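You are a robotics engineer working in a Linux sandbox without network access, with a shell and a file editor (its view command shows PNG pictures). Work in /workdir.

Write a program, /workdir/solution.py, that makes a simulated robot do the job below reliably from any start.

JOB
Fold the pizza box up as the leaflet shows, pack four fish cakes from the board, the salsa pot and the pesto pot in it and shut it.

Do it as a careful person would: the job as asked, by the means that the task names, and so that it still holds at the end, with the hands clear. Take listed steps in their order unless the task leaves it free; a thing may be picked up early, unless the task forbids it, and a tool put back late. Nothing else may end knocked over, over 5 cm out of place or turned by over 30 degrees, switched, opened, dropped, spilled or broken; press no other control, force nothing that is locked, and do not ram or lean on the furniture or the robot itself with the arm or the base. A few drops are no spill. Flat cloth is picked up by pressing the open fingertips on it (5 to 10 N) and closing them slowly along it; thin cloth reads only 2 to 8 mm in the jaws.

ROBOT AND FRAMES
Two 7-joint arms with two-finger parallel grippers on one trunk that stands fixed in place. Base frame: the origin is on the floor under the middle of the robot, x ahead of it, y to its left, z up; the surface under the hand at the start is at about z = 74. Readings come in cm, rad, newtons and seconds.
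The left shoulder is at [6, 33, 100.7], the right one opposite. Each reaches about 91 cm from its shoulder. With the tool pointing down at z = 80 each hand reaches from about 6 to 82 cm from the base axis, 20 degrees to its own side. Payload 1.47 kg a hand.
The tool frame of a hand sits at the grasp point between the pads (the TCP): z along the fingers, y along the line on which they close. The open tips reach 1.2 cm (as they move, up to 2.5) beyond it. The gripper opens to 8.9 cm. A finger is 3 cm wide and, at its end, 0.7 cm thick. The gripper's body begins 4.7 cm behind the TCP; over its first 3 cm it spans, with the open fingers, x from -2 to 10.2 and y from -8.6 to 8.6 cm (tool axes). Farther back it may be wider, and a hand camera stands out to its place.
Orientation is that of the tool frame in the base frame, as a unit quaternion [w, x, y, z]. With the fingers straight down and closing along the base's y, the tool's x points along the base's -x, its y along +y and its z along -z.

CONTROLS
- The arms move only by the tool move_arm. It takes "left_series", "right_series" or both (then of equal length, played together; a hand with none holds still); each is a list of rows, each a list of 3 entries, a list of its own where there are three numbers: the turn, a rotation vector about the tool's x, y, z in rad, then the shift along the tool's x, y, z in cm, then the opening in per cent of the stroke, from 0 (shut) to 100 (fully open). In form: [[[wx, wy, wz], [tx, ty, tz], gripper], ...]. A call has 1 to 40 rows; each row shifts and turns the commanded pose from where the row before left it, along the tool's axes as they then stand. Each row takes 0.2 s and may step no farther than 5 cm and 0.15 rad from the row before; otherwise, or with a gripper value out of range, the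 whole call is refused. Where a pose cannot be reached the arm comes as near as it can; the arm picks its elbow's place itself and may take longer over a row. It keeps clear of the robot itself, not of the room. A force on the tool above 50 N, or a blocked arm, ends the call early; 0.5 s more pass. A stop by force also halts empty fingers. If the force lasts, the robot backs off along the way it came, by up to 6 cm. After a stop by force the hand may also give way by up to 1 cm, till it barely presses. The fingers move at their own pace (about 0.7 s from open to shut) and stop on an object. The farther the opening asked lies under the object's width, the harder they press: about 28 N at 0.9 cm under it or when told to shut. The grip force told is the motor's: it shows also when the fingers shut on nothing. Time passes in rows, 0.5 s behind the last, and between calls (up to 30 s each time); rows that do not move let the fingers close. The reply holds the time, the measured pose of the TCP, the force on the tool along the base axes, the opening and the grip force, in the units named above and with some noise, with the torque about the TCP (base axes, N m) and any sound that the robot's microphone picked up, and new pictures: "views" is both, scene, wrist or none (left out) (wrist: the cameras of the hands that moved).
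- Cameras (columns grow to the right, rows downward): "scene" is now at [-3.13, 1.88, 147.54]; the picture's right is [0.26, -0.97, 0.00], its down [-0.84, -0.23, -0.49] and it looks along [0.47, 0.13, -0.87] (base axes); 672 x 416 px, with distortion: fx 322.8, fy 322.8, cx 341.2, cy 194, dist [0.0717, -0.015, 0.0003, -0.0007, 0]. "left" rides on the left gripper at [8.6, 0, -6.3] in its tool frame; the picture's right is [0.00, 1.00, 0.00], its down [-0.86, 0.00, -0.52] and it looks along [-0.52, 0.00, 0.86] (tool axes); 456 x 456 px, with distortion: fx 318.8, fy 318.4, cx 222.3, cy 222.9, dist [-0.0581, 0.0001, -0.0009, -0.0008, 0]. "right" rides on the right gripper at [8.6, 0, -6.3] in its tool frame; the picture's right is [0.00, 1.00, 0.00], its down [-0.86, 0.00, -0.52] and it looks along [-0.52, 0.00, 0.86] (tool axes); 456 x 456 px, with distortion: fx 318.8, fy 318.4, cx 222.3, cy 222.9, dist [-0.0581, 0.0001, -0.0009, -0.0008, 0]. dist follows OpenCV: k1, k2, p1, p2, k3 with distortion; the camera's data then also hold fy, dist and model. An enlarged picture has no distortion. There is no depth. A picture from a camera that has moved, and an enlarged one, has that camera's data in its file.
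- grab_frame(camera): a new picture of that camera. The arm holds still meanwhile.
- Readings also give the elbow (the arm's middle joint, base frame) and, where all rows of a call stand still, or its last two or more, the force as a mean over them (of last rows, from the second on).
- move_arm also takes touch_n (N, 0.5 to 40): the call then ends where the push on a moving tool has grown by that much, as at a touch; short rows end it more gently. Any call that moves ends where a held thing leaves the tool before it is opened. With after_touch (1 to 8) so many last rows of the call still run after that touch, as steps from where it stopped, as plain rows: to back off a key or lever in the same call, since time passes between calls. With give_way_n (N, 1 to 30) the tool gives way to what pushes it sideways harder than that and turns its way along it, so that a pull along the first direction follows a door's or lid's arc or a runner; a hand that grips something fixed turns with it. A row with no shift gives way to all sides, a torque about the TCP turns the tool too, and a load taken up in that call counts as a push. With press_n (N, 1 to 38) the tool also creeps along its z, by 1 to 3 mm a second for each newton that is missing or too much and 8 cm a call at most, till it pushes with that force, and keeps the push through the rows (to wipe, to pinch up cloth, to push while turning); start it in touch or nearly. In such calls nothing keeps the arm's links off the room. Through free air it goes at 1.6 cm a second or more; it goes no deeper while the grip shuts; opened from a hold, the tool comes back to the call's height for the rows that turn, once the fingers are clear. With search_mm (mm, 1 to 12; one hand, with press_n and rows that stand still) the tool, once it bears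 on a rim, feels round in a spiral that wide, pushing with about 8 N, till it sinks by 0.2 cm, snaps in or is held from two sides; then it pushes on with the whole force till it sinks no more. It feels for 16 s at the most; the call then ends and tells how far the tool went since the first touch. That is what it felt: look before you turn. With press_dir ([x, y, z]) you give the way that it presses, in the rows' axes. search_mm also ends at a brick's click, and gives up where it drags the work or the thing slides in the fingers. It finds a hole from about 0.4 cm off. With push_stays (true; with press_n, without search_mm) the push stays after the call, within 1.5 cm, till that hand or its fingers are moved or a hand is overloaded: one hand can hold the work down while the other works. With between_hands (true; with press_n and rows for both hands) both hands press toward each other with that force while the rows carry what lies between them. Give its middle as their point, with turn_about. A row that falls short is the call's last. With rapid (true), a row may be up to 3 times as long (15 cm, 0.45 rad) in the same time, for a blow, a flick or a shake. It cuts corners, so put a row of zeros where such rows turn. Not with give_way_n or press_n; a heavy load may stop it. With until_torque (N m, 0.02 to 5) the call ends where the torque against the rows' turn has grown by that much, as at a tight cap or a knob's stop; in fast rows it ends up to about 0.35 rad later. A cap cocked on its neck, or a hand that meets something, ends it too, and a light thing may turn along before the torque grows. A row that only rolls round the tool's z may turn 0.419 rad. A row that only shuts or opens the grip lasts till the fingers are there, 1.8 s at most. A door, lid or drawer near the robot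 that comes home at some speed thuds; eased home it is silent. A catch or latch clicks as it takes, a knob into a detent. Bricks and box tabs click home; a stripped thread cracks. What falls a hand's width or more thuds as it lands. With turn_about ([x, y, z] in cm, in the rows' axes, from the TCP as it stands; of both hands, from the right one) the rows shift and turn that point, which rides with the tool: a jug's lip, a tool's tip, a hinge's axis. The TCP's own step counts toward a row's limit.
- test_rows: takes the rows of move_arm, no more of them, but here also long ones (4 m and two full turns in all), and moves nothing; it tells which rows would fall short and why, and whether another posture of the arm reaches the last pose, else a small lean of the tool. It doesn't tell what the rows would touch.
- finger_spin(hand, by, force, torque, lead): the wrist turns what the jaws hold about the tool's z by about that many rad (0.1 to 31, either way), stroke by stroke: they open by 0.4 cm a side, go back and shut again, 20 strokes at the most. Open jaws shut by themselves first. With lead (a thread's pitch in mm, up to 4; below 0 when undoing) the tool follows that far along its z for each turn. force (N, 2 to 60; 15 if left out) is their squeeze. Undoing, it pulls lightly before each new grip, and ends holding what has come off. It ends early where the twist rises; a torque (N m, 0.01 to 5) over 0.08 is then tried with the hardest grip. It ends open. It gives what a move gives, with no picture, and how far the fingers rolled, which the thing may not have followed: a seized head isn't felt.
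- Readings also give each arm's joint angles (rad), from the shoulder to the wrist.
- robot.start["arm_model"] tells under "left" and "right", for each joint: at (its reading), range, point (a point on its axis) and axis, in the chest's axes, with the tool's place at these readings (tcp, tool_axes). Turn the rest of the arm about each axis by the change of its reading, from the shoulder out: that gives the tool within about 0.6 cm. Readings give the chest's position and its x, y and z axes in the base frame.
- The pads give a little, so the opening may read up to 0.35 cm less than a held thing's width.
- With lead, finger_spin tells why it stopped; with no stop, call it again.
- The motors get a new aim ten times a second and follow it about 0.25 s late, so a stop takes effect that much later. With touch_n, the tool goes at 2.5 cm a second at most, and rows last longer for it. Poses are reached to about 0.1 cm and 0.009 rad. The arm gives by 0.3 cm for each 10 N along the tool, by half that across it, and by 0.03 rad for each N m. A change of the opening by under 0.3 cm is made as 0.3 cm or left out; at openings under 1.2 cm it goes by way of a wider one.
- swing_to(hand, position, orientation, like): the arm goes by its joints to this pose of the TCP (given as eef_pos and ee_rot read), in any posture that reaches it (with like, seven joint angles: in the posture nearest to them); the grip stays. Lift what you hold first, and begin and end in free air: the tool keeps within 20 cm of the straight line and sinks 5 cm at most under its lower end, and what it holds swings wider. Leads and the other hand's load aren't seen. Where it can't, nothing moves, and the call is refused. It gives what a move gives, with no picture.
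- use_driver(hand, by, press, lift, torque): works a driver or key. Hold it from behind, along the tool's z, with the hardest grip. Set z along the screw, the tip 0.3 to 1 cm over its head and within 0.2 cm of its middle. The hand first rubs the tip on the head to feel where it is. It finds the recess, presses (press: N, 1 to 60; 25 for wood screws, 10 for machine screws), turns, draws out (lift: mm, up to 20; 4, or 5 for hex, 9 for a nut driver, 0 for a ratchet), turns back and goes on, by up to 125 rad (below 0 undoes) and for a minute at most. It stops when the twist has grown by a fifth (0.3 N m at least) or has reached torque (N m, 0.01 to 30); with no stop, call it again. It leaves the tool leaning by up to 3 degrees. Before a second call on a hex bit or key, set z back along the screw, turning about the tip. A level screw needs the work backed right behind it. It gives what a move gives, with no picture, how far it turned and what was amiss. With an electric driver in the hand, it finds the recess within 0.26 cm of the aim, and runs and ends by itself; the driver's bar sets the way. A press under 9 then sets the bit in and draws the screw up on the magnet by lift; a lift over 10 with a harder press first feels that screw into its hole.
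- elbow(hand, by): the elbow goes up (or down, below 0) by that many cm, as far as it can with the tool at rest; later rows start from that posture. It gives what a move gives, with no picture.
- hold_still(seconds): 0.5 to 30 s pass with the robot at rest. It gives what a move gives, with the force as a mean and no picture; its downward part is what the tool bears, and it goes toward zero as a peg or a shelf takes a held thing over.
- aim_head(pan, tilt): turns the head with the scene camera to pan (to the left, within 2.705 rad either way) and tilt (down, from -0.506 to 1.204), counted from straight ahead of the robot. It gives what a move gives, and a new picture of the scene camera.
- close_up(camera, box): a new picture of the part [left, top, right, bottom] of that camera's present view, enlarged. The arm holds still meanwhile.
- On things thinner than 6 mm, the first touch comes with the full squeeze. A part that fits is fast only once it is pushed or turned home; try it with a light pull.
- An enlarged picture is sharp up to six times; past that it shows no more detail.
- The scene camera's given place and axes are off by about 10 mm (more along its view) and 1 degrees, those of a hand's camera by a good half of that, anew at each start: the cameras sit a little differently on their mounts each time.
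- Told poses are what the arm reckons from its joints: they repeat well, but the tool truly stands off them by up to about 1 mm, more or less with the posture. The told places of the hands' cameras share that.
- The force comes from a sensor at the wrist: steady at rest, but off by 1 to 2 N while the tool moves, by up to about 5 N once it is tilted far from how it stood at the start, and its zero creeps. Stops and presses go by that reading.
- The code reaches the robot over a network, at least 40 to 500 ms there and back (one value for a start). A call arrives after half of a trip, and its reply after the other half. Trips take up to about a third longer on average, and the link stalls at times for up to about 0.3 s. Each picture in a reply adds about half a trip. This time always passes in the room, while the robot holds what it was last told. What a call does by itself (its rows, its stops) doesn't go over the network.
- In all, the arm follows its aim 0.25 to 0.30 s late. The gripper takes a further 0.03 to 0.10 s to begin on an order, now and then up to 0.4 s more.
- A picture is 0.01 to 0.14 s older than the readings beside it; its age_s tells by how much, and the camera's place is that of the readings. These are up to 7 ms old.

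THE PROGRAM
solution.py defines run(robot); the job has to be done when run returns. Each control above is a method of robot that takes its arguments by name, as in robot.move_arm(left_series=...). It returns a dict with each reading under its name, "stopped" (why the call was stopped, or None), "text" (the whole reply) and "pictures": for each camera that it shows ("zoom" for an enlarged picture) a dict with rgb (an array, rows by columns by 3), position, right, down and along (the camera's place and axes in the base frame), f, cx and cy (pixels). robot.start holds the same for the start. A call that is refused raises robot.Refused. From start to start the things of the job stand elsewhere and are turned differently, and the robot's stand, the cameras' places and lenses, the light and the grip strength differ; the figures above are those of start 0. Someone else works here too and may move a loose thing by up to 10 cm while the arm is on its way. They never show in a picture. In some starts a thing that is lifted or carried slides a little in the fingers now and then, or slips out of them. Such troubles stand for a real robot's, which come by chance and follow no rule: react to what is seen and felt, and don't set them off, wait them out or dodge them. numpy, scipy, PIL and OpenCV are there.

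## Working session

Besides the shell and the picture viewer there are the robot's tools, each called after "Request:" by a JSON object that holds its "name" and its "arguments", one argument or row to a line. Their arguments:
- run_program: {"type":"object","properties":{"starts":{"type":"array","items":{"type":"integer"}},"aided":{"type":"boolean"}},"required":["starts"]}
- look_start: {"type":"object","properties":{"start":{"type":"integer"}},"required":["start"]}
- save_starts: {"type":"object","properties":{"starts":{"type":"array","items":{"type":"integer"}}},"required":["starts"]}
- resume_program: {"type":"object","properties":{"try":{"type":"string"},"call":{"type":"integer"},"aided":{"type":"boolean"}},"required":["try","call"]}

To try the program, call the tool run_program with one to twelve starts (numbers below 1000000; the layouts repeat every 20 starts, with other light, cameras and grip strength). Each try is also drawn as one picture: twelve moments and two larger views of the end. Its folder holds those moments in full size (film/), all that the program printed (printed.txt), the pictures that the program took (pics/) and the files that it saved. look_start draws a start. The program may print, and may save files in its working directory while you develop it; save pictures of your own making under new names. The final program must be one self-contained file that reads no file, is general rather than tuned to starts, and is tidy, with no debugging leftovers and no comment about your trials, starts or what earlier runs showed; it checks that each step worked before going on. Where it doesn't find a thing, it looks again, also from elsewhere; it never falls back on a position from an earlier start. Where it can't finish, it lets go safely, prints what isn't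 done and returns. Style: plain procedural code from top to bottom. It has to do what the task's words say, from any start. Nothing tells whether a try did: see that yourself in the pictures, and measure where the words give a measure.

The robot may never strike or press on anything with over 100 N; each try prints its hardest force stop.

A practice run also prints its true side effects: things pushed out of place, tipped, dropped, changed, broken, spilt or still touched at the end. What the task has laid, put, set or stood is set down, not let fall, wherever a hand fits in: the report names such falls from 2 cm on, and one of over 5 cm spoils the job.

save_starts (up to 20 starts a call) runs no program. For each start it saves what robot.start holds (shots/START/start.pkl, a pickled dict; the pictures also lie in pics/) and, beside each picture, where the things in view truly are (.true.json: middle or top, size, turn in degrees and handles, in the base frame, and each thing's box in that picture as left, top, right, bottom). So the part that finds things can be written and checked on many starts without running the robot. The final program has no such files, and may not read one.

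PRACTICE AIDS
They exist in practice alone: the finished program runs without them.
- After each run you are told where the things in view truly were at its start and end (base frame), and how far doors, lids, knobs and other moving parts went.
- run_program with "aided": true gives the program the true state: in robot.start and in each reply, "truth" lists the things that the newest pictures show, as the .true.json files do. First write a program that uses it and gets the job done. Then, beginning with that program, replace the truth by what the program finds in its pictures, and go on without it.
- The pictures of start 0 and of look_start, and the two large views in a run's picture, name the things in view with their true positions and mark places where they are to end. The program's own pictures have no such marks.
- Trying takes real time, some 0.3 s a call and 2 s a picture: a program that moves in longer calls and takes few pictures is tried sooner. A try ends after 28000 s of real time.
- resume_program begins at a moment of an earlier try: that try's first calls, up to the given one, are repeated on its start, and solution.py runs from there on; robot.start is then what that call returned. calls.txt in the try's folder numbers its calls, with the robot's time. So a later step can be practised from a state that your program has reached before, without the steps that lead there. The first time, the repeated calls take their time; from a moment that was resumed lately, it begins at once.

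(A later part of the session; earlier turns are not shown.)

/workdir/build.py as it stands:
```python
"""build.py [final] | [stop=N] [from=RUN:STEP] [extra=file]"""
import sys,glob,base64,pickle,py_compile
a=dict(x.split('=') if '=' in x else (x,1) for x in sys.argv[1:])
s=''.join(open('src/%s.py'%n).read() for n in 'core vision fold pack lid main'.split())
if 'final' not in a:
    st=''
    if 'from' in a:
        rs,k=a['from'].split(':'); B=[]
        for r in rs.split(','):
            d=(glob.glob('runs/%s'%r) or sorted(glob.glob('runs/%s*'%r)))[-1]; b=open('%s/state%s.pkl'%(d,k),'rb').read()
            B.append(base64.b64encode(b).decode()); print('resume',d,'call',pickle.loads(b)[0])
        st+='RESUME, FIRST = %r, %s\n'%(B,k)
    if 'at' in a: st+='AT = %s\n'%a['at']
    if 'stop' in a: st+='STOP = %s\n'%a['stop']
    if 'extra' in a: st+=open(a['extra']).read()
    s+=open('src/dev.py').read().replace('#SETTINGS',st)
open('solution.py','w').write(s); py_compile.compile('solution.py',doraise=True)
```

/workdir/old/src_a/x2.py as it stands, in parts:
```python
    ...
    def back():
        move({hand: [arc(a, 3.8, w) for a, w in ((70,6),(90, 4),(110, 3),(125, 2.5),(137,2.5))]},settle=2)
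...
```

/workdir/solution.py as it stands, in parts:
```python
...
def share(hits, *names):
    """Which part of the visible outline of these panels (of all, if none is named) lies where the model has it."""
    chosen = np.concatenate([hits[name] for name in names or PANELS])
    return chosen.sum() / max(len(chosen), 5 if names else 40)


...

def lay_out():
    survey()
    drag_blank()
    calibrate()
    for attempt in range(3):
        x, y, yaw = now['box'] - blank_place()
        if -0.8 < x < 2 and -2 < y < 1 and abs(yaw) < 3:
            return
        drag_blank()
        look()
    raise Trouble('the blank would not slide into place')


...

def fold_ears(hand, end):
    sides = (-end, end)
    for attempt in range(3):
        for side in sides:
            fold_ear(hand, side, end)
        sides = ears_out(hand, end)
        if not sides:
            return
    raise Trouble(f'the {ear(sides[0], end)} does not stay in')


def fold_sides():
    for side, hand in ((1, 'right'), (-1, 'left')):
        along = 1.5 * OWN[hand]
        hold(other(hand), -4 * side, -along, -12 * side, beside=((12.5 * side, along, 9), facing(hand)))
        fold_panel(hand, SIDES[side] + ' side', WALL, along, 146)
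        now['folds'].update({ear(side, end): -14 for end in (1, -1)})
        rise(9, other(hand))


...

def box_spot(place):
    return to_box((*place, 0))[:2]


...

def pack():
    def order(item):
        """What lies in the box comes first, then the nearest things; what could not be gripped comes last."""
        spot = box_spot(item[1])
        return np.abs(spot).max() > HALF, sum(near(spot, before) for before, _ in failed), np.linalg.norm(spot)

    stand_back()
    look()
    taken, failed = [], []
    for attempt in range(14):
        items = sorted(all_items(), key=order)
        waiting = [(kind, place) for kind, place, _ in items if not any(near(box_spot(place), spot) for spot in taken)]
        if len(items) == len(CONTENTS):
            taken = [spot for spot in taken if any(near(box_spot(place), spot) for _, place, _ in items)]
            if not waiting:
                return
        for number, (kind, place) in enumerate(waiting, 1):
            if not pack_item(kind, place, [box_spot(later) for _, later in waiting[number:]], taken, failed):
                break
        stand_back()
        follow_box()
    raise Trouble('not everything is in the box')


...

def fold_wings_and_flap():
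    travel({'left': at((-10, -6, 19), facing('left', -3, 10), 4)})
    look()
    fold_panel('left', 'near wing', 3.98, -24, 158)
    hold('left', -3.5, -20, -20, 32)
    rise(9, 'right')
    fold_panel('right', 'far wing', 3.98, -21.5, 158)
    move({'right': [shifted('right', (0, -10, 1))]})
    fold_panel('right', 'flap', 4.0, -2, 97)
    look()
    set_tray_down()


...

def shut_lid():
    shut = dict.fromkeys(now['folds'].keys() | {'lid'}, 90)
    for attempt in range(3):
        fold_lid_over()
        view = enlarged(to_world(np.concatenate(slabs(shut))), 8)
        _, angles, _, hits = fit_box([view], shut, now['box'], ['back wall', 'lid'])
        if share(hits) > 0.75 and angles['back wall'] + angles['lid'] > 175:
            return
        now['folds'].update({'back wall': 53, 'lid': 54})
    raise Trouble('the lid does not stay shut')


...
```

View /workdir/runs/101_start26/film.png

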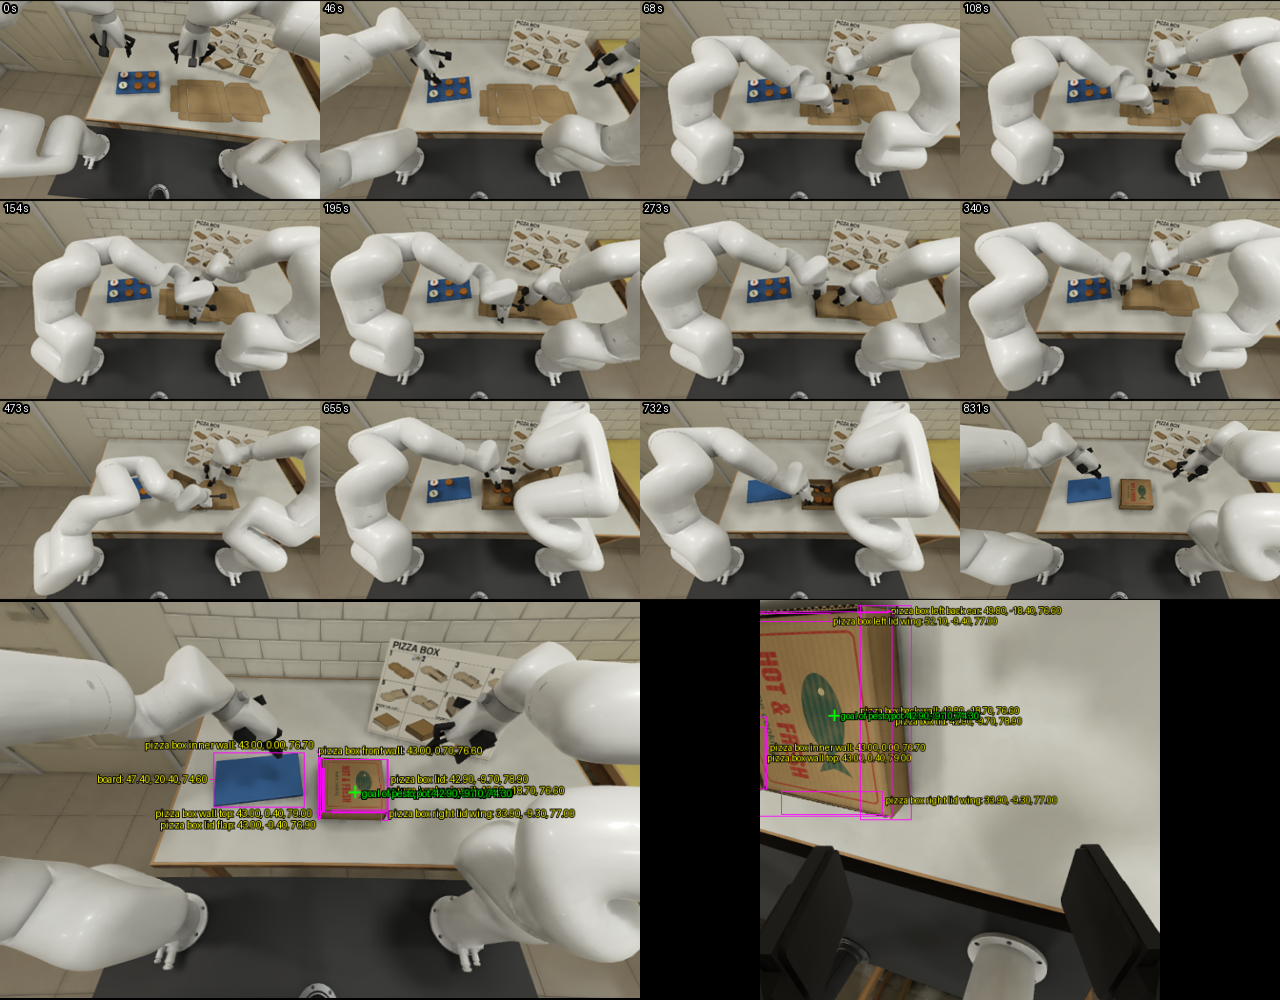

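```bash
cd /workdir && cat off.py; for d in runs/088_* runs/091_* runs/100_*; do echo -n "$d "; grep 'fit .*shut_lid' $d/brief.txt | tail -1 | sed 's/.*share/share/'; done; ls runs/101_start26/pics | tail -8
```

```text
"""offline helpers: views of a recorded run"""
import json, glob, pickle, re, numpy as np
from PIL import Image
exec(''.join(open('src/%s.py'%n).read() for n in 'core vision fold pack lid'.split()))
def rundir(run): return (glob.glob('runs/'+run)+glob.glob('runs/%s_*'%run))[0]
def load_state(run,k):
    d=rundir(run); n,st,A=pickle.load(open('%s/state%d.pkl'%(d,k),'rb')); now.update(st); return d
def shots(run):
    """call number -> (file, readings)"""
    d=rundir(run); files=[f for f in sorted(glob.glob(d+'/pics/*.png')) if not f.split('/')[-1].startswith('000')]
    out={}; rd={}
    for b in re.split(r'^# ',open(d+'/log.txt').read(),flags=re.M)[1:]:
        n,c=b.split()[:2]
        for k,v in re.findall(r'^((?:left|right)_[a-z_ ]+): (\[[^\]]*\]|[-\d.]+)',b,flags=re.M): rd[k]=eval(v)
        if c in('grab_frame','close_up','aim_head'): out[int(n)]=(files.pop(0),dict(rd))
    return out
def load(shot):
    f,now['reply']=shot
    j=json.load(open(f[:-4]+'.json')); j['rgb']=np.array(Image.open(f).convert('RGB'))
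    cam=f[:-4].split('_')[-1]
    return view_of(j,'scene' if cam=='zoom' else cam)
def true_box(run,n):
    l=[l for l in open(rundir(run)+'/brief.txt') if l.startswith('   fit %d '%n)][-1]
    b,e=[np.array(x.split(),float) for x in re.findall(r'\[([^\]]*)\]',l)[:2]]
    return np.append(b[:2]+turn('z',b[2])[:2,:2]@e[:2],b[2]+e[2])
runs/088_start21 share 0.92/124 box[0.06 -0.35 0.45] bw=83(31/33) l=96(7/8)
runs/088_start23 share 0.98/124 box[-0.03 0.04 -0.36] bw=88(33/33) l=91(6/6)
runs/088_start25 share 1.00/124 box[0.06 -0.12 -0.40] bw=88(33/33) l=91(6/6)
runs/088_start27 share 0.89/123 box[-0.03 -0.44 -0.51] bw=83(31/33) l=96(6/7)
runs/088_start29 share 0.92/124 box[0.05 -0.31 -0.36] bw=84(32/33) l=95(6/6)
runs/088_start30 share 0.85/155 box[0.07 -0.49 -0.45] bw=82(30/33) l=97(7/8)
runs/091_start31 share 0.88/126 box[-0.08 -0.37 -0.15] bw=84(32/33) l=95(7/8)
runs/091_start32 runs/091_start33 share 0.99/123 box[0.07 0.21 -0.29] bw=87(33/33) l=91(6/6)
runs/091_start34 runs/091_start35 share 0.90/124 box[-0.08 -0.22 0.31] bw=83(31/33) l=95(7/8)
runs/091_start36 share 1.00/123 box[-0.14 0.17 0.17] bw=88(33/33) l=91(6/6)
runs/091_start37 share 1.00/125 box[0.02 0.08 0.59] bw=88(33/33) l=91(6/6)
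runs/100_start20 share 1.00/123 box[-0.10 0.08 0.04] bw=88(33/33) l=91(6/6)
runs/100_start22 share 1.00/124 box[-0.02 -0.03 0.14] bw=88(33/33) l=91(6/6)
runs/100_start24 share 0.89/122 box[-0.10 -0.43 -0.07] bw=83(31/33) l=96(9/9)
runs/100_start26 share 0.87/127 box[-0.13 -0.56 0.38] bw=83(31/33) l=96(7/7)
runs/100_start28 share 0.90/123 box[0.01 -0.40 -0.14] bw=85(33/33) l=94(4/4)
runs/100_start38 share 1.00/123 box[-0.02 -0.04 0.15] bw=88(33/33) l=91(4/4)
runs/100_start39 share 1.00/123 box[-0.02 0.09 0.47] bw=88(33/33) l=91(5/5)
421_zoom.json
421_zoom.png
431_zoom.json
431_zoom.png
433_zoom.json
433_zoom.png
455_zoom.json
455_zoom.png
```

```bash
cd /workdir && python3 - <<'E'
def sub(f,a,b):
    f='src/%s.py'%f
    s=open(f).read(); assert s.count(a)==1,(f,a,s.count(a)); open(f,'w').write(s.replace(a,b))
sub('lid',"if share(hits) > 0.75 and angles","if share(hits) > 0.75 and share(hits, 'back wall') > 0.5 and angles")
sub('lid','''def shut_lid():
''','''def shut_lid():
    """Folds the lid over until the box, with the hands clear of it, has the outline of a shut one."""
''')
sub('lid','''def fold_wings_and_flap():
''','''def fold_wings_and_flap():
    """With the lid still flat on the table, each hand in turn holds it while the other folds."""
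''')
sub('pack','''def pack():
''','''def pack():
    """Packs what lies outside, and looks again, until all six items are seen in the box."""
''')
sub('pack','''def box_spot(place):
''','''def box_spot(place):
    """A place (x, y in the base frame) as a spot (X, Y in the box frame)."""
''')
sub('fold','''def lay_out():
''','''def lay_out():
    """Finds the blank and slides it to where both hands reach all its edges."""
''')
sub('fold','''def fold_sides():
''','''def fold_sides():
    """Each side wall is folded well past upright, so that it stands when it has sprung back."""
''')
sub('fold','''def fold_ears(hand, end):
''','''def fold_ears(hand, end):
    """Folds both ears of one end in, and again any that is seen standing out."""
''')
E
python3 build.py final && awk 'length>120' solution.py | wc -l && grep -n 'DEV\|truth\|open(\|pickle' solution.py; cp -r src old/src_h
```

```text
0
```

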